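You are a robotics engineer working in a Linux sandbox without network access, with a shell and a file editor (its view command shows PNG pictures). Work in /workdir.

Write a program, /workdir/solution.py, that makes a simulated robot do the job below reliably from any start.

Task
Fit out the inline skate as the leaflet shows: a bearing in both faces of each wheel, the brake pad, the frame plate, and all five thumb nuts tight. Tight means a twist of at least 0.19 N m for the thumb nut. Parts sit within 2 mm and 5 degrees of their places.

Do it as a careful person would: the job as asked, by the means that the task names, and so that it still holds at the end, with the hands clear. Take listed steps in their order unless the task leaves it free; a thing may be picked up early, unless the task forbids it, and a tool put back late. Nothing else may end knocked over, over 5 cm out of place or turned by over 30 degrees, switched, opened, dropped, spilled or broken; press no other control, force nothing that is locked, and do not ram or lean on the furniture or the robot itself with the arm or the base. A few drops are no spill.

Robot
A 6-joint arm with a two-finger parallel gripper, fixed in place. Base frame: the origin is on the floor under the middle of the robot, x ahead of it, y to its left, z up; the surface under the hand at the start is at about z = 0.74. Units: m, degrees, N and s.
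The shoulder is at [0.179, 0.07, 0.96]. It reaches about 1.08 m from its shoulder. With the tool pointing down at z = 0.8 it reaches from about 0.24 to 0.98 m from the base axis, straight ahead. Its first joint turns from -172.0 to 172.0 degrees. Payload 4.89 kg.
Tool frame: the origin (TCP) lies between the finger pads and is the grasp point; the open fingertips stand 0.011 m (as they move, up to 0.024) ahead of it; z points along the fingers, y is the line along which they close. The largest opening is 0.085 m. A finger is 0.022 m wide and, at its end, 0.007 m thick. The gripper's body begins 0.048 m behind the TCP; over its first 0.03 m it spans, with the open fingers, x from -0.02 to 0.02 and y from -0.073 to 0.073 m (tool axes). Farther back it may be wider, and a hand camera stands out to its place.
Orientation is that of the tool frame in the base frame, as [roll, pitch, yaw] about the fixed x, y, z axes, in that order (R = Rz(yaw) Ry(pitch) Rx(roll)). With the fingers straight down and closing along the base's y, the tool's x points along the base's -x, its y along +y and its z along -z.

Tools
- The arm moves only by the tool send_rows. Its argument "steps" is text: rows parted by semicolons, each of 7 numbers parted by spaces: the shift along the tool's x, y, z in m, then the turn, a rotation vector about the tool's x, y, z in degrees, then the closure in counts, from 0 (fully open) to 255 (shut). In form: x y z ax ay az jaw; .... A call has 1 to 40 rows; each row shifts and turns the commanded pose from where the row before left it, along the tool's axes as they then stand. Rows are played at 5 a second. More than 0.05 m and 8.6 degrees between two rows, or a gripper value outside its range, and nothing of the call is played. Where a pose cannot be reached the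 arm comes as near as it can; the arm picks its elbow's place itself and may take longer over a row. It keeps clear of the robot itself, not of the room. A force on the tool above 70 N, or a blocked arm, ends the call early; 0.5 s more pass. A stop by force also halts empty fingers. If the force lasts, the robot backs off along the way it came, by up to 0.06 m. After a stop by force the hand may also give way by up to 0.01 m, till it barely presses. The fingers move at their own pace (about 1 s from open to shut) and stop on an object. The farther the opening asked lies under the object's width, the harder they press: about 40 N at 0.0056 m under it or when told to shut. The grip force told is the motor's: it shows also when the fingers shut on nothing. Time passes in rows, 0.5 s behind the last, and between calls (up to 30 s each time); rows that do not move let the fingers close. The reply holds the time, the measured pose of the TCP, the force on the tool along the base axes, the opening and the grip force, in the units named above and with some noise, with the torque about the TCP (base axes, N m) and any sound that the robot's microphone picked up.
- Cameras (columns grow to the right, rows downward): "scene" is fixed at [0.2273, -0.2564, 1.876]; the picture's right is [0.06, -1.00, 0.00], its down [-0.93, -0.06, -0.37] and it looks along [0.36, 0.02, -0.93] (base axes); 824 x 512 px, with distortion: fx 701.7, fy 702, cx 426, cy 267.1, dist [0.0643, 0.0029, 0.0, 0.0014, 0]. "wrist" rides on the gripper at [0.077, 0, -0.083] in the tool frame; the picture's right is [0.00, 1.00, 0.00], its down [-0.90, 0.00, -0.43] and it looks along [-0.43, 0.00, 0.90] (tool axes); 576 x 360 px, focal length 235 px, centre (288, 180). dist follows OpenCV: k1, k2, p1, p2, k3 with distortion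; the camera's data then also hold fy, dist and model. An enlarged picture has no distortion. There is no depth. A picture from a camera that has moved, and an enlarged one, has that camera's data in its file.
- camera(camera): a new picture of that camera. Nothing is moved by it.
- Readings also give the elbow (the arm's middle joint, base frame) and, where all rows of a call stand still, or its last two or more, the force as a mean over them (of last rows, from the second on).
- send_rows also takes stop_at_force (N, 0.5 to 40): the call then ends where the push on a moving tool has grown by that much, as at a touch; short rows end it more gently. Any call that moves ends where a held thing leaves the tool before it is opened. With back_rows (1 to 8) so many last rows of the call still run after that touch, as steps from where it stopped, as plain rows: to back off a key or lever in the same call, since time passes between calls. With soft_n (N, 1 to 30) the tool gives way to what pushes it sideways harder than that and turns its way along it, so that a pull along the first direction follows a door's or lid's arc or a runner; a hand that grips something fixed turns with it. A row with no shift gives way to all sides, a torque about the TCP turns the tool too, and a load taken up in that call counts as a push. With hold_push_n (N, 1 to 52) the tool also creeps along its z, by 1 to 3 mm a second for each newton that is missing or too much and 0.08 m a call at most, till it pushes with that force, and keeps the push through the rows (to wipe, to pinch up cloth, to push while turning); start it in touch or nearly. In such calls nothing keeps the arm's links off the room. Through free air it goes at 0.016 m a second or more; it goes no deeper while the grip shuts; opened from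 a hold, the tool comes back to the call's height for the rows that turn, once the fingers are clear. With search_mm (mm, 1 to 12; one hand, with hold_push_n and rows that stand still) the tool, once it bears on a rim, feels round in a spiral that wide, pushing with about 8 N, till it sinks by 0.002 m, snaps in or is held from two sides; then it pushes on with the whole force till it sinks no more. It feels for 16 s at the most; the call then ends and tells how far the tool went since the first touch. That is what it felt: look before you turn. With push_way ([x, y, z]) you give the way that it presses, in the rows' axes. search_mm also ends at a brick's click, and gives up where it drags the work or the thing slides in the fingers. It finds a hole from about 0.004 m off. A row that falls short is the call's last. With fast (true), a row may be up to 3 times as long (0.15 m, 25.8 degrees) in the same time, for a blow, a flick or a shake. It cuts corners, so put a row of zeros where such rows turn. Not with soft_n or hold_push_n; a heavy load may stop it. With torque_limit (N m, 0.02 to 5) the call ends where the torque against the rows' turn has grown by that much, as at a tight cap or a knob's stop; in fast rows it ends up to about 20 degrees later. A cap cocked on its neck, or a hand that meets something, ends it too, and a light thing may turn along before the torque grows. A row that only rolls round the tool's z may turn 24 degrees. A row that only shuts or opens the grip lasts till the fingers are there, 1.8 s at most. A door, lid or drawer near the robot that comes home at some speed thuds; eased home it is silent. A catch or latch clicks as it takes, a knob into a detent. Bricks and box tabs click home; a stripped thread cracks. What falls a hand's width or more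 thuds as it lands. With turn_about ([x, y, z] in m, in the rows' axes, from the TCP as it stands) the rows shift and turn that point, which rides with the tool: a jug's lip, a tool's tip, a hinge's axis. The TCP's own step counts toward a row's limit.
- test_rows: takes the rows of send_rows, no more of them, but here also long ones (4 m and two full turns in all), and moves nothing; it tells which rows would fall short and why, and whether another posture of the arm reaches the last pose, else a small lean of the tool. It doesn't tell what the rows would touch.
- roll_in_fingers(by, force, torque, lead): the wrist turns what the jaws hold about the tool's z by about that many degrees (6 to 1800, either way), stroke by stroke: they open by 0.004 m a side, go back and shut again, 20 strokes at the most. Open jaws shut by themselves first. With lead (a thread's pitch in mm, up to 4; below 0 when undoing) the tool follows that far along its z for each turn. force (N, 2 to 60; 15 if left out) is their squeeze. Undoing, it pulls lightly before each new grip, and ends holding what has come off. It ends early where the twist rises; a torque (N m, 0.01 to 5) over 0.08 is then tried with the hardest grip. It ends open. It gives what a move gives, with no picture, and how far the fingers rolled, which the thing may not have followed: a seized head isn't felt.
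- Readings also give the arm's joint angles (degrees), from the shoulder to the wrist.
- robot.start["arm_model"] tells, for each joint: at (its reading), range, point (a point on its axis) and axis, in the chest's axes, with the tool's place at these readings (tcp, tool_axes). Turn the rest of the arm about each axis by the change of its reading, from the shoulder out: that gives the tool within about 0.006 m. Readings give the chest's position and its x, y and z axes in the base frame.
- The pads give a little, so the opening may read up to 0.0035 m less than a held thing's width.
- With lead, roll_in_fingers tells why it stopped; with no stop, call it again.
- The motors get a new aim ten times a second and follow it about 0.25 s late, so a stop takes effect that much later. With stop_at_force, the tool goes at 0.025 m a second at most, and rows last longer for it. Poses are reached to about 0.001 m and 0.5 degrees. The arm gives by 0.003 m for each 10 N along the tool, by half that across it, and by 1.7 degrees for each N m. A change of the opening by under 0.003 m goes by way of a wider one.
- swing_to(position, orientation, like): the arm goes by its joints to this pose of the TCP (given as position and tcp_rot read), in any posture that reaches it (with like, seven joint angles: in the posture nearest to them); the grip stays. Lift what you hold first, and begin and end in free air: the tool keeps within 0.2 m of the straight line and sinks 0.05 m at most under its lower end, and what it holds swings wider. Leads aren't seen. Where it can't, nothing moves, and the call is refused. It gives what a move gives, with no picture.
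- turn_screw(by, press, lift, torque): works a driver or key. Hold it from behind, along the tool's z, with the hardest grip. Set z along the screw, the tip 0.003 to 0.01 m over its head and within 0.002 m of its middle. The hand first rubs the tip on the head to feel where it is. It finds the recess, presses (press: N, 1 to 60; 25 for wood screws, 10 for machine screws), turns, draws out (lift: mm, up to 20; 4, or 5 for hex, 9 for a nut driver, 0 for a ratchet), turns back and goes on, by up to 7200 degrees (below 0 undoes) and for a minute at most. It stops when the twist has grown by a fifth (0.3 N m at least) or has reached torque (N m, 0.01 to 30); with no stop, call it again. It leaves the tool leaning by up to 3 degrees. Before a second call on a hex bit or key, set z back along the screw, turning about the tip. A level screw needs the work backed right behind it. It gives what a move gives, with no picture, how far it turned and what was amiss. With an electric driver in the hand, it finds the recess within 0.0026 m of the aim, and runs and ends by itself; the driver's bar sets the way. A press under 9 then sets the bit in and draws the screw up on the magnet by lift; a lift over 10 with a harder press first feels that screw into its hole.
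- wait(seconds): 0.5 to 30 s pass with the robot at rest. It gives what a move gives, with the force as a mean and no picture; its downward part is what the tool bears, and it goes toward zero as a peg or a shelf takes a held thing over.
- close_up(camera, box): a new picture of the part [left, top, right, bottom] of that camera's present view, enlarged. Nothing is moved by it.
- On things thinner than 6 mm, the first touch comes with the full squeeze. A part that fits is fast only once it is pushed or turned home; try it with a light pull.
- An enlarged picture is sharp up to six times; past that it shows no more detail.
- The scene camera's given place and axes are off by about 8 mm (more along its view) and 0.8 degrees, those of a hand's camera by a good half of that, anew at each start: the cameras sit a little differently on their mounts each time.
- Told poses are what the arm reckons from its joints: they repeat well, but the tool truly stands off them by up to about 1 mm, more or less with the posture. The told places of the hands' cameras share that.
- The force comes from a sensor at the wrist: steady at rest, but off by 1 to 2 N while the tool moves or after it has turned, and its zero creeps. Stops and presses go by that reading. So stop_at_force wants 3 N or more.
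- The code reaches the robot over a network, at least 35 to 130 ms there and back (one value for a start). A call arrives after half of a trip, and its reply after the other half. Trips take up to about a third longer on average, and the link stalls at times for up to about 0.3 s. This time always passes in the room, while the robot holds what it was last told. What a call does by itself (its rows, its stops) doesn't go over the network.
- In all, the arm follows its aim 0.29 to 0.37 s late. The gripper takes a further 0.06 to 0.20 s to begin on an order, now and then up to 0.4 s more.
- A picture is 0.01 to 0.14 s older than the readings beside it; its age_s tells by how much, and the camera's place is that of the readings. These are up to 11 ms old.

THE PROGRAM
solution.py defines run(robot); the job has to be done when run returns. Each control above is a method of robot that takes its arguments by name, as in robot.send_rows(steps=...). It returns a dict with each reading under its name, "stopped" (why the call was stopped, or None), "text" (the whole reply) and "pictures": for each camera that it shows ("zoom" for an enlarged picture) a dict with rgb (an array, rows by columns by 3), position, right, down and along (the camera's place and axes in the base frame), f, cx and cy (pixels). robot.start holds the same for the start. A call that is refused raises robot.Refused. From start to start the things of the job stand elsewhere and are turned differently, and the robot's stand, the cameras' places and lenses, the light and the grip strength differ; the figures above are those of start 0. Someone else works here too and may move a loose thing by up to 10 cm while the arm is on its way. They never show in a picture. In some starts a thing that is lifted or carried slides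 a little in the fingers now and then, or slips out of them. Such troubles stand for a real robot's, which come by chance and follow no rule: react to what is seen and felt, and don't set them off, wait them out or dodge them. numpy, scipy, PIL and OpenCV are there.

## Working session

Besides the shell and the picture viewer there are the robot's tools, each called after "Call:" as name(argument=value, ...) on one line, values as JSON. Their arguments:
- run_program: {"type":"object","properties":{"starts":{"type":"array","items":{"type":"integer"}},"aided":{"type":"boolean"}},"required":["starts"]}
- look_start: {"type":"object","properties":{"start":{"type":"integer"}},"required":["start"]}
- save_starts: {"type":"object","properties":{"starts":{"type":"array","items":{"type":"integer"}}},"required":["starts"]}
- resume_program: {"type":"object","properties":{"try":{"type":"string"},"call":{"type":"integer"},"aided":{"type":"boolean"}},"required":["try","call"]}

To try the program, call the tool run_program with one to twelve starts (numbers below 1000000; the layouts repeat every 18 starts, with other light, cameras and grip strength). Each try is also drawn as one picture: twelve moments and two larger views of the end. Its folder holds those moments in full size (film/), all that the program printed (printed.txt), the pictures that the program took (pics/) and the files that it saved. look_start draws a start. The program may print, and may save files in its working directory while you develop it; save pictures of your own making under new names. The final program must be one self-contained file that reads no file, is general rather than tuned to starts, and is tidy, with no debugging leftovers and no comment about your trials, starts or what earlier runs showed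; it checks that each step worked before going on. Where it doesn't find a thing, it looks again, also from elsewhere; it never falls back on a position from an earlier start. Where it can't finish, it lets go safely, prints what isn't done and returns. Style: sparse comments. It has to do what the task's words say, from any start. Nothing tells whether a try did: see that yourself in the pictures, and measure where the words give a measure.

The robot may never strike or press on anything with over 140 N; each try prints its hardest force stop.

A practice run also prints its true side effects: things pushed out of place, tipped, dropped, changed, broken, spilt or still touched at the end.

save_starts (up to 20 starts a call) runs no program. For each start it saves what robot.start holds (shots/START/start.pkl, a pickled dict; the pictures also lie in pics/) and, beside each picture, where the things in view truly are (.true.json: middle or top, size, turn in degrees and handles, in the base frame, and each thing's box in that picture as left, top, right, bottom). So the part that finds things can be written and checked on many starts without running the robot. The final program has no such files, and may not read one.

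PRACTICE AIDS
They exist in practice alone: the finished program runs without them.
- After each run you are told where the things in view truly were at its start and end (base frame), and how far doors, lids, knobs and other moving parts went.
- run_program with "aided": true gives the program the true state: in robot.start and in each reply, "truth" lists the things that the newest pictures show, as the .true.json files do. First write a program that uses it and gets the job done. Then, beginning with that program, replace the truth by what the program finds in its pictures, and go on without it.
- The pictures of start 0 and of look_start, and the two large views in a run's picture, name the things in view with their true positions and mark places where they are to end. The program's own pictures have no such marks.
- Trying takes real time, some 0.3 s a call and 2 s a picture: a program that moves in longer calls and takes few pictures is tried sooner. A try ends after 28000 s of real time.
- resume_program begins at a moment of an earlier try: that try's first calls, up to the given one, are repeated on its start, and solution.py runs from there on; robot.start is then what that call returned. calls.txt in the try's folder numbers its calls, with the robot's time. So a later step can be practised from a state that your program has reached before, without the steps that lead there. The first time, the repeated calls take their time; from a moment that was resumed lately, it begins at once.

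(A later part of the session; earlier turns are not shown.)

```bash
cd /workdir && cat src/e_job.py | sed -n 1,420p
```

```text
@dataclass
class Held:
    kind: Kind      # None for the frame plate
    grip: Frame     # the part's frame, counted in the tool's
    source: Frame   # where it lay

    @property
    def width(self):
        return self.kind.width if self.kind else PLATE_WIDTH

    def tool_for(self, place):
        return place @ self.grip.inverse()

    def balls(self):
        if self.kind:
            radius = self.kind.height / 2
            centres = (self.width / 2 - radius) * heading(np.arange(0, 360, 45.0)) + radius * UP
        else:
            radius = PLATE_THICKNESS / 2
            centres = np.array([(x * PLATE_LENGTH, PLATE_MIDDLE + y * PLATE_WIDTH, -radius)
                                for x in np.linspace(-0.49, 0.49, 13) for y in (-0.44, 0.44)])
        return np.c_[self.grip.to_base(centres), np.full(len(centres), radius)]


def grasp_pose(kind, part, yaw, lean, on_peg):
    """Tool pose that grips a round part across its rim."""
    axes = down(yaw, lean)
    outward = -axes[:, 0] * (1 if lean >= 0 else -1)
    middle = part.to_base(kind.middle * UP)
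    foot = at_height(middle, part.origin[2] - kind.reach(part.axes[:, 2], -UP))
    if lean:
        slope = np.radians(abs(lean))
        overlap = min(FINGER_HALF_WIDTH * np.cos(slope), 3.5 * MM / np.tan(slope))
        corner = foot + 1.5 * MM * UP - overlap * at_height(outward, 0) / np.cos(slope)
        tips = corner + FINGER_HALF_WIDTH * outward
    elif part.tilt:
        tips = at_height(middle, max(middle[2] - 5 * MM, foot[2] + 1.5 * MM))
    else:
        tips = foot + (kind.tips if on_peg else max(kind.tips, 1.5 * MM)) * UP + kind.offset * outward
    return Frame(tips - fingertip_length(kind.width) * axes[:, 2], axes)


def clutter_round(view, centre, half=0.08):
    points = grid(centre, half, 2 * MM)
    return points[ndimage.binary_opening(warm(view.sample(points)))]


class Job:
    def __init__(self, robot):
        self.arm = Arm(robot)
        self.room = None
        self.overview = []
        self.loose = {kind: [] for kind in KINDS}
        self.held = None
        self.twists = {}

    # Moving

    def check_grip(self):
        if self.held and not self.arm.holds(self.held.width):
            self.held = None
            raise Slipped("it slipped out of the fingers")

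    @property
    def hand(self):
        if self.held:
            return Hand(self.held.width, self.held.balls())
        return Hand(max(self.arm.opening, self.arm.asked_opening))

    def travel(self, goal):
        """Goes to a pose; by feel where the way is tight or has been blocked."""
        arm = self.arm
        for margin in (2 * MM, np.inf):
            route, gap = self.room.route(arm.aim, goal, self.hand)
            if gap < margin:
                #D log("NOTE by feel", gap / MM)
                blocked = arm.feel(*route, force=12)
            else:
                blocked = not arm.move(*route, step=0.03 if self.held else 0.045)
            if not blocked and 2.5 * MM < arm.misses(goal) < 0.03:
                arm.move(goal)
            self.check_grip()
            if arm.misses(goal) < 5 * MM:
                return
            arm.move(within_reach(arm.aim))
            arm.back_off(0.03)
        raise Trouble("the arm is blocked")

    def let_go(self, opening, distance):
        self.arm.grip(opening)
        self.held = None
        self.arm.back_off(distance)

    # Getting to know the bench

    def find_skate(self):
        arm = self.arm
        arm.set_opening(0)
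        arm.move(arm.aim.shifted(max(TABLE + 0.41 - arm.aim.origin[2], 0) * UP))
        for radius in (0.58, 0.48):
            for yaw in (-20, -45, 5, 30, -70):
                arm.move(viewpoint(at_height(FIRST_AXIS + radius * heading(yaw), TABLE), yaw, 0.52, lean=-15))
                view = arm.look()
                skate = skate_in(view)
                if skate:
                    return skate, view
        raise Trouble("the skate was not found")

    def survey(self, height=0.5, rows=(0.0,), count=5):
        """Pictures of the whole table from above."""
        room, views = self.room, []
        self.arm.set_opening(0)
        for y in rows:
            for x in np.linspace(-0.4, 0.4, count):
                self.travel(room.in_clear(viewpoint(room.skate.to_base([x, y, 0]), room.facing, height, lean=-8)))
                views.append(self.arm.look())
        return views

    def sightings(self, views, kind):
        """Places where the pictures show loose parts of this kind, the most often seen first."""
        groups = []
        for view in views:
            centre = at_height(view.origin, self.room.table + kind.height + PEG_TOP * (kind is BEARING))
            height = view.origin[2] - centre[2]
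            for spot in spots(view, kind, centre, 1.1 * height, height / 280):
                if self.room.may_be_loose(view, spot):
                    near = [group for group in groups if flat_distance(group[0], spot) < 0.4 * kind.width + 0.012]
                    near[0].append(spot) if near else groups.append([spot])
        groups.sort(key=lambda group: (-min(len(group), 2), flat_distance(group[0], FIRST_AXIS)))
        return [np.median(group, 0) for group in groups]

    def read_overview(self, leaflet_view):
        for view in (leaflet_view, *self.overview):
            view.set_mount(self.arm.mount)
        self.room.measure_leaflet(leaflet_view)
        self.room.measure_bare_table(self.overview)
        self.loose = {kind: self.sightings(self.overview, kind) for kind in KINDS}
        #D [log("loose", k.name, np.array([self.room.skate.to_local(p)[:2] for p in self.loose[k]]).T / MM) for k in KINDS]; log("bare", len(self.room.bare))

    def bare_spots(self, near, radius):
        """Places on the table with so much free room round them, the nearest first."""
        points = self.room.bare[self.room.elbow_room > radius]
        for kind in KINDS:
            for place in self.loose[kind]:
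                points = points[flat_distance(points, place) > radius + kind.width / 2]
        if not len(points):
            raise Trouble("there is no free place on the table")
        return points[np.argsort(flat_distance(points, near))]

    def touch_table(self):
        arm, room = self.arm, self.room
        arm.set_opening(0)
        for spot in self.bare_spots(room.skate.origin, 0.04)[::15][:4]:
            pose = Frame(spot + fingertip_length(0) * UP, down(room.facing))
            self.travel(pose.shifted(0.045 * UP))
            arm.feel(pose.shifted(6 * MM * UP)) or arm.feel(pose.shifted(-6 * MM * UP), force=5, step=MM)
            rise = arm.pose.origin[2] - pose.origin[2]
            #D log("table", rise / MM)
            arm.back_off(0.045)
            if abs(rise) < 5 * MM:
                room.skate = room.skate.shifted(rise * UP)
                return
        raise Trouble("the table was not felt")

    def calibrate(self):
        """Finds how the wrist camera sits on its mount, from the rack of bearings."""
        arm, room = self.arm, self.room
        for rise, search in zip((0, 0.02, 0.04, 0.01), (None, *SEARCHES)):
            if search is not None:
                self.loose[BEARING] = self.sightings(self.survey(**search), BEARING)
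            bearings = self.loose[BEARING]
            if len(bearings) >= 4:
                rack = at_height(np.median(bearings, 0), room.table + PEG_TOP + BEARING.height)
                arm.set_opening(MAX_OPENING)
                views = []
                for yaw, height, slant in ((-90, 0.28, 20), (0, 0.28, 5), (90, 0.28, 20),
                                           (90, 0.14, 25), (0, 0.14, 25), (-90, 0.14, 25)):
                    self.travel(room.in_clear(viewpoint(rack, room.facing + yaw, height + rise, slant)))
                    views.append(arm.look(rack, height / 0.14))
                mount = fit_mount(views, rack[2])
                if mount is not None:
                    arm.mount = mount
                    return
        raise Trouble("the bearings were not found")

    def measure_studs(self):
        """Refines the skate's frame from the collars of the studs, each seen from straight above."""
        arm, room = self.arm, self.room
        for height in (0.19, 0.22, 0.17):
            seen, shift = {}, np.zeros(3)
            for i, stud in enumerate(STUDS):
                nominal = room.skate.to_base(stud + COLLAR_TOP * UP)
                for _ in range(3):
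                    self.travel(viewpoint(nominal + shift, room.facing, height).shifted(-self.camera_error()))
                    view = arm.look(nominal + shift, 4)
                    centre, _ = match_circle(view, nominal + shift, COLLAR_EDGES, 6 * MM if seen else 0.018)
                    circle = fit_circle(view, centre, COLLAR_EDGES)
                    shift = (circle.centre if circle else centre) - nominal
                    #D log("stud", i, circle, shift / MM, flat_distance(nominal + shift, view.origin) / MM)
                    if circle and flat_distance(circle.centre, view.origin) < 4 * MM:
                        seen[i] = circle.centre
                        break
            if len(seen) >= 4:
                skate, misfit = fit_level_frame(STUDS[list(seen)], list(seen.values()), room.table)
                #D log("skate", skate.origin / MM, skate.yaw, misfit / MM)
                if misfit < 0.7 * MM:
                    room.skate = skate
                    return
        raise Trouble("the studs were not found")

    def camera_error(self):
        return down(self.room.facing) @ CAMERA_AXES @ self.arm.mount[:3]

    def learn_bench(self):
        skate, view = self.find_skate()
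        room = self.room = Room(skate)
        self.arm.gains = TABLE_COLOUR / room.table_colour(view)
        #D log("gains", self.arm.gains)
        self.travel(viewpoint(room.skate.to_base([-0.15, -0.1, 0]), room.facing, 0.5, lean=30))
        leaflet_view = self.arm.look()
        room.measure_leaflet(leaflet_view)
        self.overview = self.survey()
        room.skate = skate_in(self.overview[2]) or room.skate
        self.read_overview(leaflet_view)
        self.touch_table()
        self.calibrate()
        for view in self.overview:
            view.set_mount(self.arm.mount)
        skate = skate_in(self.overview[2]) or room.skate
        room.skate = Frame(at_height(skate.origin, room.table), skate.axes)
        self.measure_studs()
        self.read_overview(leaflet_view)

    # Finding and taking round parts

    def measure(self, kind, guess, levels, zoom):
        """The underside of the part whose top is seen at `guess`, if it stands upright on one of `levels`."""
        view = self.arm.look(guess, zoom)
        tops = self.room.table + kind.height + np.array(levels)
        circle = find_face(view, kind, [view.in_line(guess, z) for z in tops], 8 * MM)
        #D log("   measure", kind.name, circle and (circle.centre / MM, round(circle.scale, 4), round(circle.spread / MM, 3), by_size(view, circle)[2] / MM - self.room.table / MM - kind.height / MM))
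        if circle is None:
            return None
        top = tops[abs(tops - by_size(view, circle)[2]).argmin()]
        if abs(top - by_size(view, circle)[2]) > 0.06 * (view.origin[2] - top):
            return None
        return Frame(view.in_line(circle.centre, top) - kind.height * UP, np.eye(3))

    def inspect(self, kind, spot, view):
        """The frame of the part that `view` shows at `spot`, however it lies."""
        arm, room = self.arm, self.room
        guesses = np.array([view.in_line(spot, room.table + z) for z in np.arange(0.005, 0.11, 0.005)])
        steep, views = room.vantage(spot, 0.22, azimuth(spot)), []
        arm.set_opening(MAX_OPENING)
        for way in (-80, 180, 80):
            self.travel(room.in_clear(steep.shifted(0.13 * heading(azimuth(spot) + way))))
            views.append(arm.look(guesses[6], 3))
        part = fit_solid(views, kind, guesses)
        if part and not part.tilt:
            level = min(LEVELS, key=lambda level: abs(room.table + level - part.origin[2]))
            if abs(room.table + level - part.origin[2]) < 2.5 * MM:
                return Frame(at_height(part.origin, room.table + level), part.axes)
        return part

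    def locate(self, kind):
        """Looks closely at the next loose part of this kind; its frame and a picture of its surroundings."""
        arm, room = self.arm, self.room
        for search in (None, *SEARCHES):
            if search is not None:
                self.loose[kind] = self.sightings(self.survey(**search), kind)
            for _ in range(len(self.loose[kind]) + 3):
                if not self.loose[kind]:
                    break
                guess = self.loose[kind].pop(0)
                arm.set_opening(kind.width + 0.016)
                self.travel(room.vantage(guess, 0.22, azimuth(guess), 22 if kind is NUT else 6))
                view = arm.look()
                seen = sorted(self.sightings([view], kind), key=lambda spot: flat_distance(spot, guess))
                there = bool(seen) and flat_distance(seen[0], guess) < 0.03
                part = self.measure(kind, seen[0] if there else guess, LEVELS, 4)
                if part is None and there:
                    part = self.inspect(kind, seen[0], view)
                if part and room.may_be_loose(view, part.to_base(kind.middle * UP)):
                    self.loose[kind] = [p for p in self.loose[kind] if flat_distance(p, part.origin) > 0.7 * kind.width]
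                    return part, view
                self.note_strays(kind, [spot for spot in seen if 0.03 < flat_distance(spot, guess) < 0.15])
        raise Trouble(f"no {kind.name} was found")

    def note_strays(self, kind, places):
        """Puts those of the places that are new first in line; True if there were any."""
        known = self.loose[kind]
        strays = [place for place in places if all(flat_distance(place, other) > 0.015 for other in known)]
        #D log("strays", kind.name, [self.room.skate.to_local(p) / MM for p in strays])
        self.loose[kind] = strays + known
        return bool(strays)

    def look_for_stray(self, kind):
        """After a part got away: looks under the hand, then over the whole table."""
        self.arm.set_opening(MAX_OPENING)
        below = at_height(self.arm.pose.origin, self.room.table)
        self.travel(self.room.vantage(below, 0.32, azimuth(below)))
        if not self.note_strays(kind, self.sightings([self.arm.look()], kind)):
            self.note_strays(kind, self.sightings(self.survey(0.4), kind))

    def clutter_near(self, kind, part, view):
        """What else lies on the table round a part, in plan."""
        middle = part.to_base(kind.middle * UP)
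        raised = not part.tilt and part.origin[2] - self.room.table > 5 * MM
        if raised or middle[2] - self.room.table > kind.width / 2 + 5 * MM:
            return np.zeros((0, 3))
        z = self.room.table + 8 * MM
        clutter = clutter_round(view, at_height(middle, z), 0.08 if flat_distance(middle, FIRST_AXIS) < 0.95 else 0.15)
        own = [view.in_line(part.to_base(height * UP), z) for height in np.linspace(0, kind.height, 5)]
        return clutter[flat_distance(clutter[:, None], own).min(1) > kind.width / 2 + (7 if part.tilt else 3) * MM]

    def plan_grasp(self, kind, part, clutter, swing):
        """Yaw and lean of the tool. A part that lies wrong is taken so that it can be put down turned."""
        room, far = self.room, azimuth(part.origin)
        upside_down, aslant = part.tilt > 160, 0 < part.tilt <= 160
        across = angle_of(-part.axes[:, 2])

        def pose_of(yaw, lean):
            return grasp_pose(kind, part, yaw, lean, self.on_peg(part))

        def cost_of(yaw, lean):
            if upside_down:
                return (8 * (lean not in (LEANS[0], LEANS[-1])) + 0.01 * abs(wrap(yaw - far - swing))) * MM
            if aslant:
                return (0.2 * abs(lean) + 0.1 * abs(wrap(2 * (yaw - across))) + 0.02 * abs(wrap(yaw - across))) * MM
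            if lean:
                return (9 + 0.15 * abs(lean) + 2 * (lean < 0) + 0.01 * abs(wrap(2 * (yaw - far)))) * MM
            return 0.02 * MM * abs(wrap(yaw - room.facing - kind.yaw - swing))

        if aslant:
            play = 10 if part.tilt > 35 else 45
            yaws = [across + flip + yaw for flip in (0, 180) for yaw in range(-play, play + 1, 5)]
        else:
            yaws = [room.facing + yaw for yaw in range(-180, 180, 5)]
        options = [(yaw, lean) for yaw in yaws for lean in LEANS if abs(lean) != 3]
        return room.best(options, pose_of, cost_of, Hand(kind.width + 0.016), clutter)

    def on_peg(self, part):
        return abs(part.origin[2] - self.room.table - PEG_TOP) < MM

    def draw_nearer(self, kind, part, clutter):
        """Sets the corner of a fingertip in the part's bore and drags it toward the robot."""
        arm, room = self.arm, self.room
        middle = part.to_base(kind.middle * UP)
        top = at_height(middle, part.origin[2] + kind.reach(part.axes[:, 2], UP))
        hand, rolls = (Hand(0.072), (3, 10, 20)) if kind is WHEEL else (Hand(0.03), (35, 45, 55))

        def pose_of(yaw, lean, roll):
            axes = down(azimuth(top) + yaw, lean) @ turn("z", roll)
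            corners = fingertip_corners(hand.opening) @ axes.T
            hook = top - 0.06 * kind.width * (UP + heading(azimuth(top) + yaw))
            return Frame(hook - corners[corners[:, 2].argmin()], axes)

        def worth(pull):
            shifts = np.linspace(0.2, 1, 9)[:, None] * pull
            gaps = [room.distance(at_height(middle, room.table + 5 * MM) + shifts).min() - kind.width / 2,
                    flat_distance((middle + shifts)[:, None], clutter).min(initial=1) - kind.width / 2,
                    min(room.clearance(pose.shifted(shift), hand) for shift in shifts)]
            return min(*gaps, 0.01) - 0.08 * flat_distance(middle + pull, FIRST_AXIS)

        options = [(yaw, lean, side * roll) for yaw in range(-42, 43, 3) for lean in range(36, 61, 3)
                   for roll in rolls for side in (-1, 1)]
        pose = pose_of(*room.best(options, pose_of, lambda yaw, lean, roll: 0.05 * MM * lean, hand, enough=0.015))
        pull = max((-length * heading(azimuth(top) + yaw)
                    for length in (0.05, 0.09, 0.13) for yaw in range(-70, 71, 10)), key=worth)
        #D log("drag", kind.name, room.skate.to_local(middle) / MM, pull @ room.skate.axes / MM, (worth(pull) + 0.08 * flat_distance(middle + pull, FIRST_AXIS)) / MM)
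        away = 0.02 * UP + 0.015 * pull / np.linalg.norm(pull)
        arm.grip(hand.opening)
        self.travel(within_reach(pose.shifted(away)))
        if not arm.feel(pose.shifted(7 * MM * UP)) and arm.feel(pose.shifted(-0.012 * UP), force=4, step=1.5 * MM):
            arm.wipe(arm.aim.shifted(pull), 3)
            top = top + pull
        arm.move(within_reach(arm.aim.shifted(away)), step=0.01)
        self.loose[kind].insert(0, top)

    def pick(self, kind):
        arm, before = self.arm, None
        for swing in (0, 0, 0, 60, -60, 90, 0):
            part, view = self.locate(kind)
            clutter = self.clutter_near(kind, part, view)
            try:
                yaw, lean = self.plan_grasp(kind, part, clutter, swing)
            except OutOfReach:
                self.draw_nearer(kind, part, clutter)
                continue
            pose, hover = grasp_pose(kind, part, yaw, lean, self.on_peg(part)), max(kind.height + 0.026, 0.04)
            arm.set_opening(kind.width + 0.016)
            self.travel(within_reach(pose.shifted(-hover * pose.axes[:, 2])))
            seen = part
            if not part.tilt:
                seen = self.measure(kind, part.to_base(kind.height * UP), [part.origin[2] - self.room.table], 3)
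                #D log("   at hover", kind.name, part.origin / MM, seen and (seen.origin - part.origin) / MM)
                if seen is None and before and flat_distance(before.origin, part.origin) < 3 * MM:
                    seen = part
                seen = seen and Frame(seen.origin, turn("z", yaw))
            if seen and flat_distance(seen.origin, part.origin) < 6 * MM:
                if self.grasp(kind, seen, grasp_pose(kind, seen, yaw, lean, self.on_peg(seen)), hover):
                    return
            before = part
            self.loose[kind].insert(0, at_height(part.origin, part.origin[2] + kind.height))
        raise Trouble(f"the {kind.name} could not be gripped")

    def grasp(self, kind, part, pose, hover):
        """Goes in from `hover` before the pose, grips and lifts; False if the part isn't caught."""
        arm = self.arm
        arm.move(within_reach(pose.shifted(-(hover - 0.012) * pose.axes[:, 2])))
        arm.feel(pose)
        if arm.misses(pose) < 4 * MM:
            arm.grip(kind.squeeze)
            if arm.holds(kind.width):
                self.held = Held(kind, Frame(arm.pose.origin, pose.axes).inverse() @ part, part)
                self.held.grip.origin[1] = 0
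                #D log("   held", self.held.grip.origin / MM, "tilt %.0f" % part.tilt)
                arm.move(within_reach(arm.aim.shifted(0.025 * UP)), step=0.008)
                self.check_grip()
                return True
```

```bash
cd /workdir && cat src/e_job.py | sed -n 420,800p
```

```text
                return True
        #D log("NOTE not caught", arm.misses(pose) / MM, arm.opening)
        self.let_go(kind.width + 0.016, hover)
        return False

    def set_down(self):
        """Puts the held round part on a free place, as upright as it can, first in line to be taken again."""
        arm, held, room, kind = self.arm, self.held, self.room, self.held.kind
        lean = max(LEANS, key=lambda lean: down(0, lean)[2] @ held.grip.axes[:, 2])

        def pose_of(spot, yaw):
            axes = down(yaw, lean)
            part = Frame(np.zeros(3), axes) @ held.grip
            tips = fingertip_corners(kind.width) @ axes[2]
            lowest = min(part.origin[2] - kind.reach(part.axes[:, 2], -UP), tips.min())
            return Frame(at_height(spot, room.table) - at_height(part.to_base(kind.middle * UP), lowest), axes)

        def cost_of(spot, yaw):
            swing = abs(wrist_roll(pose_of(spot, yaw)) - wrist_roll(arm.pose))
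            return 0.03 * flat_distance(spot, arm.pose.origin) + 0.01 * MM * swing

        free = self.bare_spots(arm.pose.origin, kind.width / 2 + 0.035)
        for _ in range(4):
            options = [(spot, yaw) for spot in (*free[:120:6], *free[120::25]) for yaw in range(0, 360, 30)]
            spot, yaw = room.best(options, pose_of, cost_of, Hand(kind.width + 0.012), enough=0.02)
            pose = pose_of(spot, yaw)
            self.travel(within_reach(pose.shifted(0.035 * UP)))
            arm.feel(pose.shifted(8 * MM * UP), force=5) or arm.feel(pose.shifted(-0.012 * UP), force=5, step=1.5 * MM)
            self.check_grip()
            #D log("   set down", spot / MM, "lean", lean, (arm.pose.origin - pose.origin) / MM)
            free = free[flat_distance(free, spot) > 0.06]
            if arm.pose.origin[2] < pose.origin[2] + 9 * MM or not len(free):
                break
        self.let_go(kind.width + 0.012, 0.05)
        self.loose[kind].insert(0, at_height(spot, room.table + kind.height))

    # Fitting round parts

    def check_hold(self):
        """Measures where the held round part sits in the fingers; False if it needs a new grip."""
        arm, held = self.arm, self.held
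        kind = held.kind
        top = (arm.pose @ held.grip).to_base(kind.height * UP)
        view = arm.look(top, 2.6)
        guesses = [view.in_line(top, top[2] + z * MM) for z in (-5, 0, 5)]
        circle = find_face(view, kind, guesses, 7 * MM, oval=True)
        #D log("   in hand", kind.name, circle and ((view.in_line(circle.centre, top[2]) - top) @ arm.pose.axes / MM, (by_size(view, circle) - top) @ arm.pose.axes / MM, round(circle.squash, 3), round(circle.spread / MM, 3)))
        if circle is None:
            return False
        slide = view.in_line(circle.centre, top[2]) - top
        sink = top[2] - by_size(view, circle)[2]
        if np.linalg.norm(slide) > 2 * MM or abs(sink) > 4 * MM or abs(circle.squash) > 0.06:
            return False
        held.grip = held.grip.shifted(slide @ arm.pose.axes)
        return True

    def slide_on(self, seat):
        """Brings the held part down over its stud and lets it go; False if it is still held."""
        arm, held, room, kind = self.arm, self.held, self.room, seat.kind
        stud, axes = room.skate.to_base(STUDS[seat.stud]), turn("z", room.facing + kind.yaw)

        def pose_at(height, x=0, y=0):
            return held.tool_for(Frame(stud + height * UP + axes @ [x * MM, y * MM, 0], axes))

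        if pose_at(0).tilt < 177:
            return False
        self.travel(pose_at(STUD_TIP + 0.012))
        overhang = held.grip.origin[2] - fingertip_length(kind.width)
        lowest = max(seat.top - kind.height + 3 * MM, seat.floor + 1.5 * MM - overhang)
        for x, y in ((0, 0), (0, 0), (0, 1), (0, -1), (1, 0), (-1, 0)):
            if not self.check_hold():
                return False
            arm.settle_at(pose_at(STUD_TIP + 3 * MM, x, y))
            if not arm.feel(pose_at(STUD_TIP - 7 * MM, x, y), force=5, step=1.5 * MM):
                arm.feel(pose_at(lowest, x, y), force=5, step=3 * MM)
            depth = STUD_TIP - room.skate.to_local((arm.pose @ held.grip).origin)[2]
            #D log("   on stud", seat.name, x, y, "depth %.1f" % (depth / MM), room.skate.to_local((arm.pose @ held.grip).origin - stud + room.skate.origin) / MM)
            if depth > 2 * MM:
                self.let_go(kind.release, depth + 0.024)
                return True
            arm.move(pose_at(STUD_TIP + 8 * MM), step=0.005)
            self.check_grip()
        return False

    def feel_top(self, local, top, opening, force, swing=0):
        """Presses with the fingertips at a place on the skate; how far above `top` they stop."""
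        arm, room = self.arm, self.room
        pose = Frame(room.skate.to_base(local) + (top + fingertip_length(opening)) * UP, down(room.facing + swing))
        above = pose.shifted((STUD_TIP + WHEEL.height + 6 * MM - top) * UP)
        arm.set_opening(opening)
        if flat_distance(arm.pose.origin, above.origin) > 0.07:
            self.travel(above)
        arm.move(above)
        if abs(arm.opening - opening) > 2 * MM:
            arm.grip(opening)
        if not arm.feel(pose.shifted(4 * MM * UP), force=force):
            arm.feel(pose.shifted(-5 * MM * UP), force=force, step=1.5 * MM)
        rise = arm.pose.origin[2] - pose.origin[2]
        #D log("   feel top", local / MM, "rise %.1f" % (rise / MM))
        arm.move(above, step=0.015)
        return rise

    def press_home(self, seat):
        """Presses the part down; False if it is not on its stud."""
        arm, room = self.arm, self.room
        for force, swing in ((6, 0), (12, 60), (20, -60), (25, 0)):
            rise = self.feel_top(STUDS[seat.stud], seat.top, seat.kind.astride, force, swing)
            if rise < 1.6 * MM:
                break
        else:
            raise Trouble(f"{seat.name} does not go home")
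        if seat.top > seat.floor:
            return rise > -2.5 * MM
        place = room.skate.to_base(STUDS[seat.stud] + seat.top * UP)
        for height in (0.17, 0.21):
            self.travel(viewpoint(place, room.facing, height).shifted(-self.camera_error()))
            view = arm.look(place, 4)
            circle = find_circle(view, [place], seat.kind.edges, MM)
            #D log("   seen home", circle and ((by_size(view, circle) - place) / MM, circle.spread / MM))
            if circle and abs(circle.scale - 1) < 0.04:
                return True
        return False

    def screw_down(self, seat):
        """Runs the nut on this stud down; False if there is none."""
        rise = self.feel_top(STUDS[seat.stud], seat.top, 0, 5)
        return rise > 3 * MM and self.tighten(seat, rise) > 0

    def tighten(self, seat, rise=0.0):
        """Turns the nut that stands `rise` too high till it is tight; how many goes it took, 0 if it has gone."""
        arm, room = self.arm, self.room
        for go, margin in enumerate((0.025, 0.025, 0.02, 0.015, 0.01, 0.005), 1):
            tips = seat.top + rise - NUT.height + 3.5 * MM
            pose = Frame(room.skate.to_base(STUDS[seat.stud] + (tips + fingertip_length(0)) * UP), down(room.facing))
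            arm.grip(NUT.release + 4 * MM)
            self.travel(pose.shifted(0.02 * UP))
            arm.settle_at(pose.shifted(0.016 * UP))
            twist, there = 0, True
            if not arm.feel(pose):
                for _ in range(4 if rise > 1.6 * MM else go % 2 == 0):
                    seated, there = arm.roll(1800 if rise > 1.6 * MM else 360), arm.opening > NUT.width
                    if seated or not there or arm.pose.origin[2] < pose.origin[2] - rise - MM:
                        break
                twist = there and arm.tighten(TIGHT_TWIST + 2 * margin)
            self.twists[seat.name] = twist
            arm.back_off(0.03)
            if not there:
                return 0
            rise = self.feel_top(STUDS[seat.stud], seat.top, 0, 5)
            if twist > TIGHT_TWIST + margin and rise < 1.6 * MM:
                break
        if rise > 1.6 * MM:
            raise Trouble(f"{seat.name} does not run down")
        return go

    def check_nuts(self):
        """Tries the nuts again till none gives, since one may slacken as its neighbours pull the plate down."""
        for _ in range(3):
            #D log("===== check nuts", STATE["calls"], self.arm.reply["time_s"])
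            if max([self.tighten(seat) for seat in OVER_PLATE]) <= 1:
                break
        slack = [name for name, twist in self.twists.items() if twist < TIGHT_TWIST]
        if slack:
            raise Trouble(" and ".join(slack) + " did not bear the twist")

    def fit(self, seat):
        #D log("=====", seat.name, STATE["calls"], self.arm.reply["time_s"])
        finish = self.screw_down if seat.kind is NUT else self.press_home
        for _ in range(12):
            try:
                self.pick(seat.kind)
                if not self.slide_on(seat):
                    self.set_down()
                    continue
            except Slipped:
                #D log("SLIPPED")
                self.arm.back_off(0.03)
                if flat_distance(self.room.skate.to_local(self.arm.pose.origin), STUDS[seat.stud]) > 0.015:
                    self.look_for_stray(seat.kind)
                    continue
            if finish(seat):
                self.room.add_round(STUDS[seat.stud], seat.kind.width / 2, seat.top)
                return
            self.look_for_stray(seat.kind)
        raise Trouble(f"{seat.name} does not go on")

    # The frame plate

    def loose_plates(self, view, z):
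        return [plate for plate in plates_in(view, z)
                if self.room.on_table(plate.origin) and flat_distance(plate.origin, self.room.skate.origin) > 0.04]

    def locate_plate(self, guess):
        arm, room = self.arm, self.room
        z = room.table + REST_TOP + PLATE_THICKNESS
        for height in (None, 0.5, 0.42):
            views = self.overview if height is None else self.survey(height)
            bars = [bar.origin for view in views for bar in red_bars(view, z)
                    if room.on_table(bar.origin) and flat_distance(bar.origin, room.skate.origin) > 0.07]
            arm.set_opening(PLATE_WIDTH + 0.02)
            for middle in ([guess] if guess is not None and height is None else []) + bars[:1]:
                for _ in range(2):
                    self.travel(room.vantage(middle, 0.42, azimuth(middle)))
                    view = arm.look()
                    plates = self.loose_plates(view, z)
                    #D log("plates", plates, truth_near("plate", middle))
                    if plates:
                        return plates[0], view
                    middle = middle - 0.07 * heading(azimuth(middle))
        raise Trouble("the frame plate was not found")

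    def pick_plate(self, guess):
        arm, room = self.arm, self.room
        opening = PLATE_WIDTH + 0.018

        def pose_of(along, flip, lean):
            axes = down(plate.yaw + flip, lean)
            tips = plate.to_base([along, PLATE_MIDDLE, -PLATE_THICKNESS - 3 * MM])
            tips[2] = max(tips[2], room.table + 1.5 * MM + FINGER_HALF_WIDTH * abs(np.sin(np.radians(lean))))
            return Frame(tips - fingertip_length(PLATE_WIDTH) * axes[:, 2], axes)

        def cost_of(along, flip, lean):
            return 0.2 * abs(along - 8 * MM) + (flip / 30 + 0.5 * abs(lean)) * MM

        for _ in range(4):
            plate, view = self.locate_plate(guess)
            guess = plate.origin
            clutter = clutter_round(view, plate.origin - 6 * MM * UP)
            clutter = clutter[abs(plate.to_local(clutter)[:, 1] - PLATE_MIDDLE) > PLATE_WIDTH / 2 + 5 * MM]
            options = [(along * MM, flip, lean) for along in range(-16, 25, 4) for flip in (0, 180)
                       for lean in range(-21, 22, 3)]
            choice = room.best(options, pose_of, cost_of, Hand(opening), clutter, enough=6 * MM)
            pose = pose_of(*choice)
            arm.set_opening(opening)
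            self.travel(within_reach(pose.shifted(-0.045 * pose.axes[:, 2])))
            seen = fit_plate(arm.look(plate.origin - 5 * MM * plate.axes[:, 0], 1.4), plate)
            if seen is None:
                continue
            rest = min((0, REST_TOP), key=lambda level: abs(room.table + level + PLATE_THICKNESS - seen.origin[2]))
            if abs(room.table + rest + PLATE_THICKNESS - seen.origin[2]) < 3 * MM and abs(seen.axes[2, 0]) < 0.03:
                seen = Frame(at_height(seen.origin, room.table + rest + PLATE_THICKNESS), turn("z", seen.yaw))
            plate = seen
            pose = pose_of(*choice)
            arm.move(within_reach(pose.shifted(-0.03 * pose.axes[:, 2])))
            arm.feel(pose)
            if arm.misses(pose) < 4 * MM:
                arm.grip(0)
                if arm.holds(PLATE_WIDTH):
                    self.held = Held(None, arm.pose.inverse() @ plate, plate)
                    #D log("   held plate", self.held.grip.origin / MM, Rotation.from_matrix(self.held.grip.axes).as_euler("xyz", degrees=True))
                    arm.move(within_reach(arm.aim.shifted(0.035 * UP)), step=0.008)
                    self.check_grip()
                    return
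            self.let_go(opening, 0.045)
        raise Trouble("the frame plate could not be gripped")

    def check_plate_hold(self):
        """Measures where the plate sits in the fingers; False if it needs a new grip."""
        arm, held = self.arm, self.held
        expected = arm.pose @ held.grip
        seen = fit_plate(arm.look(expected.origin + 0.02 * arm.pose.axes[:, 0], 1.15), expected)
        if seen is None:
            return False
        held.grip = arm.pose.inverse() @ seen
        tips = held.grip.to_local([0, 0, fingertip_length(PLATE_WIDTH)])
        #D log("   plate in hand", held.grip.origin / MM, Rotation.from_matrix(held.grip.axes).as_euler("xyz", degrees=True), tips / MM, truth_near("plate", seen.origin))
        return tips[2] > -PLATE_THICKNESS - 5 * MM

    def lay_plate(self):
        """Hangs the plate on the studs' tips, its far edge raised so that the finger clears the sole."""
        arm, held, room = self.arm, self.held, self.room

        def pose_at(height, roll, x=0, y=0):
            underside = room.skate @ Frame(np.array([x * MM, y * MM, height]), turn("x", roll))
            return held.tool_for(underside.shifted(PLATE_THICKNESS * underside.axes[:, 2]))

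        self.travel(pose_at(0.13, 0))
        if not self.check_plate_hold():
            return False
        arm.move(pose_at(0.115, PLATE_ROLL), pose_at(STUD_TIP + 0.012, PLATE_ROLL), step=0.01)
        for x, y in ((0, 0), (0, -1), (0, 1), (0, -2), (1.3, -0.5), (-1.3, -0.5)):
            self.check_grip()
            if not self.check_plate_hold():
                return False
            arm.settle_at(pose_at(STUD_TIP + 4 * MM, PLATE_ROLL, x, y))
            arm.feel(pose_at(STUD_TIP - 6 * MM, PLATE_ROLL, x, y), force=5, step=MM)
            underside = room.skate.to_local((arm.pose @ held.grip).to_base(-PLATE_THICKNESS * UP))
            #D log("   plate on studs", x, y, underside / MM, truth_near("plate", arm.pose.origin))
            if underside[2] < STUD_TIP - 0.5 * MM:
                self.let_go(PLATE_WIDTH + 6 * MM, 0.04)
                return True
            arm.move(pose_at(STUD_TIP + 0.01, PLATE_ROLL), step=0.005)
        return False

    def put_plate_back(self):
        pose = self.held.tool_for(self.held.source)
        self.travel(within_reach(pose.shifted(0.04 * UP)))
        self.arm.feel(pose.shifted(-4 * MM * UP), step=2 * MM)
        self.let_go(PLATE_WIDTH + 0.016, 0.05)

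    def press_plate(self):
        """Presses along the row of holes till the plate lies on the wheels all along."""
        for force in (8, 15, 25):
            rises = [self.feel_top(np.array([x, 2 * MM, 0]), PLATE_TOP, 0, force) for x in (-0.0285, -0.0905, 0.093)]
            if min(rises) < -3 * MM:
                return False
            if max(rises) < 1.6 * MM:
                return True
        return False

    def fit_frame_plate(self):
        #D log("===== plate", STATE["calls"], self.arm.reply["time_s"])
        guess = None
        for _ in range(5):
            try:
                self.pick_plate(guess)
                guess = self.held.source.origin
                if not self.lay_plate():
                    self.put_plate_back()
                    continue
            except Slipped:
                #D log("SLIPPED")
                self.arm.back_off(0.04)
                guess = at_height(self.arm.pose.origin, self.room.table)
                if flat_distance(guess, self.room.skate.origin) > 0.035:
                    continue
            if self.press_plate():
                self.room.add_plate()
                return
        raise Trouble("the frame plate does not go on")

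    # The whole job

    def withdraw(self):
        """Puts down what is held and leaves the hand well above the table."""
        arm = self.arm
        try:
            if self.held:
                self.set_down() if self.held.kind else self.put_plate_back()
        except Trouble:
            arm.feel(arm.aim.shifted(-0.2 * UP), step=2 * MM)
            self.let_go(arm.opening + 0.01, 0.05)
        if self.room:
            self.travel(Frame(self.room.skate.to_base([0, -0.08, 0.28]), down(self.room.facing)))


def run(robot):
    job, troubles = Job(robot), (Trouble, ValueError, robot.Refused)
    steps = [(seat.name, job.fit, [seat]) for seat in UNDER_PLATE]
    steps += [("frame plate", job.fit_frame_plate, [])]
    steps += [(seat.name, job.fit, [seat]) for seat in OVER_PLATE]
    steps += [("all nuts tight", job.check_nuts, [])]
    undone = [name for name, _, _ in steps]
    try:
        job.learn_bench()
        for name, step, arguments in steps:
            step(*arguments)
            undone.remove(name)
    except troubles as trouble:
        print(f"Stopped: {trouble}.")
    try:
        job.withdraw()
    except troubles as trouble:
        print(f"The hand did not get clear: {trouble}.")
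    if undone:
        print("Not done: " + ", ".join(undone) + ".")
    else:
        print("The skate is fitted out; the nuts bore " + ", ".join(f"{t:.2f}" for t in job.twists.values()) + " N m.")
```

```bash
cd /workdir && cat src/c_arm.py; cat src/z_debug.py
```

```text
def azimuth(point):
    return angle_of(point - FIRST_AXIS)


def arm_plane(point):
    """The direction in which the arm points when the wrist is over `point`."""
    radius = max(flat_distance(point, FIRST_AXIS), WRIST_SIDE)
    return azimuth(point) - np.degrees(np.arcsin(WRIST_SIDE / radius))


def wrist_joints(pose):
    """The wrist's three joints, from the tool back, and the shoulder."""
    third = pose.to_base([0, 0, -TOOL_LENGTH])
    outward = heading(arm_plane(third))
    lean = np.arctan2(pose.axes[:, 2] @ outward, -pose.axes[2, 2])
    second = third - WRIST_LINK * (np.cos(lean) * outward + np.sin(lean) * UP)
    return third, second, second - WRIST_SIDE * np.cross(UP, outward), at_height(FIRST_AXIS, SHOULDER_HEIGHT)


def stretch(pose):
    """Length that upper arm and forearm must span."""
    _, _, first, shoulder = wrist_joints(pose)
    return float(np.linalg.norm(first - shoulder))


def wrist_roll(pose):
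    """Angle of the last joint from the middle of its range."""
    third, second, _, _ = wrist_joints(pose)
    return angle_of((second - third) @ pose.axes)


def within_reach(pose):
    """The pose, drawn toward the robot as far as is needed to reach it."""
    while stretch(pose) > EASY_STRETCH + 5 * MM and flat_distance(pose.origin, FIRST_AXIS) > 0.3:
        pose = pose.shifted(-3 * MM * heading(azimuth(pose.origin)))
    return pose


def fingertip_length(opening):
    return float(np.interp(opening / MM, [25, 37, 50, 59, 72, 85], [23.2, 22.0, 20.0, 18.4, 15.0, 10.3])) * MM


def finger_balls(pose, opening):
    """The fingers as rows of x, y, z, radius."""
    half, tip = opening / MM / 2, fingertip_length(opening) / MM
    balls = np.array([ball for side in (-1, 1) for ball in (
        (-7, side * (half + 4), tip - 4, 4), (0, side * (half + 4), tip - 4, 4), (7, side * (half + 4), tip - 4, 4),
        (0, side * (half + 4), tip - 22, 11), (0, side * (half + 12), tip - 52, 18))]) * MM
    return np.c_[pose.to_base(balls[:, :3]), balls[:, 3]]


def fingertip_corners(opening):
    """The outer corners of the fingertips, in the tool's frame."""
    return np.array([(x * FINGER_HALF_WIDTH, y * (opening / 2 + FINGER_THICKNESS), fingertip_length(opening))
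                     for x in (-1, 1) for y in (-1, 1)])


def body_balls(pose):
    """Gripper body, camera, wrist and forearm as rows of x, y, z, radius."""
    balls = np.array([(0, -53, -60, 20), (0, 53, -60, 20), (0, 0, -100, 38), (0, 0, -140, 40), (0, 0, -190, 42),
                      (0, 0, -255, 50), (82, 0, -96, 20), (-38, 0, -100, 26)]) * MM
    _, second, first, shoulder = wrist_joints(pose)
    links = [second, (first + second) / 2, first] + [first + t * (shoulder - first) for t in (0.08, 0.16, 0.24, 0.32)]
    return np.r_[np.c_[pose.to_base(balls[:, :3]), balls[:, 3]], np.c_[links, [0.055] * 3 + [0.04] * 4]]


@dataclass
class Hand:
    opening: float
    load: np.ndarray = None     # balls in the tool's frame

    def balls(self, pose):
        fingers = finger_balls(pose, self.opening)
        return fingers if self.load is None else np.r_[fingers, np.c_[pose.to_base(self.load[:, :3]), self.load[:, 3]]]


def poses_between(start, end, step):
    """Even steps from one pose to another, turning the way that the last joint can go."""
    yaw0, yaw1 = (arm_plane(p.origin) + wrap(p.yaw + 180 - arm_plane(p.origin)) for p in (start, end))
    if start.degrees_from(end) < 10:
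        yaw1 = yaw0 + wrap(yaw1 - yaw0)
    tilt = turn("z", -yaw0) @ start.axes
    swing = Rotation.from_matrix(tilt.T @ turn("z", -yaw1) @ end.axes).as_rotvec()
    shift, degrees = end.origin - start.origin, abs(yaw1 - yaw0) + np.degrees(np.linalg.norm(swing))
    count = int(max(1, np.ceil(np.linalg.norm(shift) / step), np.ceil(degrees / 8.4)))
    return [Frame(start.origin + t * shift,
                  turn("z", yaw0 + t * (yaw1 - yaw0)) @ tilt @ Rotation.from_rotvec(t * swing).as_matrix())
            for t in np.arange(1, count + 1) / count]


def viewpoint(target, yaw, height, slant=0.0, lean=0.0):
    """Tool pose whose camera sees `target` from `height` above it, `slant` degrees off the vertical."""
    axes = down(yaw, lean)
    camera = target + height * (UP - np.tan(np.radians(slant)) * heading(yaw))
    return Frame(camera - axes @ CAMERA_IN_TOOL, axes)


class Arm:
    """Moves the tool to poses in the base frame and takes wrist pictures."""

    def __init__(self, robot):
        self.robot = robot
        self.lens = View(robot.start["pictures"]["wrist"], np.zeros(6))
        self.mount, self.gains = np.zeros(6), np.ones(3)
        self.biases = [np.zeros(3)]
        self.jaw = 0
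        self.adopt(robot.start)

    def read(self, reply):
        self.reply = reply
        self.pose = Frame(np.array(reply["position"]) - np.mean(self.biases, 0), turn("xyz", reply["tcp_rot"]))
        self.opening = reply["opening"]

    def adopt(self, reply):
        """Takes the measured pose as the one that the next rows start from."""
        self.read(reply)
        self.aim = self.pose

    def misses(self, pose):
        return float(np.linalg.norm(self.pose.origin - pose.origin)) + self.pose.degrees_from(pose) * MM

    def row(self, shift=(0, 0, 0), spin=(0, 0, 0)):
        return " ".join(f"{v:.6f}" for v in (*shift, *spin)) + f" {self.jaw}"

    def rows_to(self, goal, step):
        rows = []
        for pose in poses_between(self.aim, goal, step):
            change = self.aim.inverse() @ pose
            rows.append(self.row(change.origin, Rotation.from_matrix(change.axes).as_rotvec(degrees=True)))
            self.aim = pose
        return rows

    def play(self, rows, **limits):
        """Plays rows; False if they were cut short."""
        for first in range(0, len(rows), 40):
            self.read(self.robot.send_rows(steps="; ".join(rows[first:first + 40]), **limits))
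            #D trace(self, rows, limits)
            if self.reply["stopped"]:
                self.adopt(self.reply)
                return False
        return True

    def move(self, *poses, step=0.045):
        """Free move through the poses; what the tool lacks at the end is made up in the next move."""
        done = self.play([row for pose in poses for row in self.rows_to(pose, step)] + [self.row()] * 3)
        self.adopt(self.reply)
        return done

    def settle_at(self, pose):
        for _ in range(4):
            self.move(pose, step=0.01)
            if flat_distance(self.pose.origin, pose.origin) < 0.35 * MM and self.pose.degrees_from(pose) < 0.25:
                break

    def feel(self, *poses, force=6, step=4 * MM):
        """Guarded move; True if it met something."""
        return not self.play([row for pose in poses for row in self.rows_to(pose, step)], stop_at_force=force)

    def wipe(self, pose, force):
        """Level move that keeps pressing down."""
        downward = [round(float(v), 4) for v in -self.aim.axes[2]]
        self.play([self.row()] * 3 + self.rows_to(pose, 4 * MM), hold_push_n=force, push_way=downward)
        self.adopt(self.reply)

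    def back_off(self, distance):
        self.move(within_reach(self.aim.shifted(-distance * self.aim.axes[:, 2])), step=0.015)

    def set_opening(self, width):
        """Sets the opening for the rows to come."""
        self.jaw = int(np.clip(round(255 * (1 - width / MAX_OPENING)), 0, 255))

    def grip(self, width):
        self.set_opening(width)
        self.play([self.row()] * 3)

    @property
    def asked_opening(self):
        return MAX_OPENING * (1 - self.jaw / 255)

    def holds(self, width):
        return max(width - 5 * MM, self.asked_opening + MM) < self.opening < width + 2.5 * MM

    def roll(self, degrees):
        """Screws down what stands between the fingers; True once it resists."""
        self.adopt(self.robot.roll_in_fingers(by=degrees, force=15, torque=TIGHT_TWIST, lead=NUT_LEAD))
        #D trace(self, [], "roll")
        self.set_opening(self.opening)
        return "rose to the torque" in self.reply["text"]

    def spin(self, degrees):
        """Turns the downward tool about its own axis; the twist that the wrist then reads."""
        count = int(abs(degrees) // 20) + 1
        self.play([self.row(spin=(0, 0, degrees / count))] * count)
        self.adopt(self.reply)
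        return self.reply["moment"][2]

    def tighten(self, enough):
        """Turns the nut between the open fingers in small steps; the twist that it bore at the last one.

        A weak grip slips from flute to flute; once that has happened, `enough` will do.
        The sensor's zero changes with the wrist's angle, so it is first read along the whole stroke.
        """
        opening, marks = self.asked_opening, np.arange(100, -1, -20)
        self.spin(wrist_roll(self.pose) + 70)
        idle = np.polyfit(marks, [self.spin(-20) for _ in marks], 2)
        self.grip(0)
        #D twists = []
        for angle in range(3, 100, 3):
            loaded = self.spin(3)
            #D twists.append(loaded - np.polyval(idle, angle))
            if loaded - np.polyval(idle, angle) > (AIMED_TWIST if angle < 35 else enough):
                break
        self.grip(opening)
        #D log("TWIST", np.array(twists), "idle", np.polyval(idle, [0, 50, 99]), "here %.2f open %.2f" % (np.polyval(idle, angle), self.reply["moment"][2]))
        return loaded - (self.reply["moment"][2] + self.spin(0)) / 2

    def look(self, target=None, zoom=1.0):
        """Wrist picture, enlarged round `target` if that is given."""
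        if target is None:
            view = View(self.robot.camera(camera="wrist")["pictures"]["wrist"], self.mount, self.gains)
        else:
            self.lens.set_camera(self.pose @ Frame(CAMERA_IN_TOOL, CAMERA_AXES) @ mounted(self.mount))
            whole = np.array(self.lens.rgb.shape[1::-1])
            corner = np.clip(self.lens.project(target) - whole / zoom / 2, 0, whole - whole / zoom)
            box = [int(round(v)) for v in (*corner, *(corner + whole / zoom))]
            view = View(self.robot.close_up(camera="wrist", box=box)["pictures"]["zoom"], self.mount, self.gains)
        self.biases.append(self.reply["position"] + self.pose.axes @ CAMERA_IN_TOOL - view.told.origin)
        return view


import pickle, builtins, sys, traceback, time
T0 = time.time()
np.set_printoptions(precision=2, suppress=True, linewidth=220)
_log = open('log.txt', 'w')
SHOTS = []
STATE = {}
def log(*x):
    builtins.print(*[round(v, 3) if isinstance(v, float) else v for v in x], file=_log); _log.flush()
def print(*x):
    builtins.print(*x); log('PRINT', *x)
def extra(reply):
    skip = ('time_s','position','tcp_rot','wrist_force','moment','opening','gripper_force','joint angles','elbow','chest position','chest axes',"joints allow a turn about the tool's z of", 'mean force', 'truth')
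    return [l.replace("the commanded pose now lies on the row's line, as far along as the tool got", '').replace('the force on the tool changed by as much as was asked', 'force')[:170] for l in reply['text'].split('\n') if l.split(':')[0] not in skip and l.strip()]
def caller():
    return '/'.join(f.name for f in traceback.extract_stack()[::-1] if f.filename == caller.__code__.co_filename and f.name not in ('trace', 'caller', 'play', 'look', '_look', 'run', 'move', 'feel', 'arrive', '_run'))[:46]
def trace(arm, rows, limits):
    r = arm.reply
    log('      ', STATE['calls'], r['time_s'], 'w%d' % (time.time() - T0), caller(), len(rows), limits or '', np.array(r['position']) * 1000, 'yaw %.0f' % wrap(arm.pose.yaw + 180), 'lag %.1f' % (arm.misses(arm.aim) * 1000), 'F', r['wrist_force'], 'op', r['opening'], r['gripper_force'], extra(r) or '')
_plain_look = Arm.look
def _look(self, target=None, zoom=1.0):
    v = _plain_look(self, target, zoom)
    SHOTS.append(dict(tag=caller(), call=STATE['calls'], p=self.pose.origin, R=self.pose.axes, target=target, mount=self.mount, gains=self.gains, opening=self.opening, told=v.told.origin))
    return v
Arm.look = _look
def truth_near(name, place):
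    T = [t for t in STATE.get('truth', []) if name in t['name'] and 'board' not in t['name']]
    if not T: return ''
    t = min(T, key=lambda t: flat_distance(t['centre'], place))
    return t['centre'], t['yaw'], t.get('tilt'), t['foot_top_z']
class Counting:
    def __init__(s, robot): s.r = robot; s.start = robot.start; s.Refused = robot.Refused; STATE['calls'] = 0
    def __getattr__(s, name):
        def call(**k):
            reply = getattr(s.r, name)(**k); STATE['calls'] += 1
            if 'truth' in reply: STATE['truth'] = reply['truth']
            return reply
        return call
_run = run
def run(robot):
    try: _run(Counting(robot))
    except Exception: log(traceback.format_exc()); raise
    finally: pickle.dump(SHOTS, open('shots.pkl', 'wb'))
```

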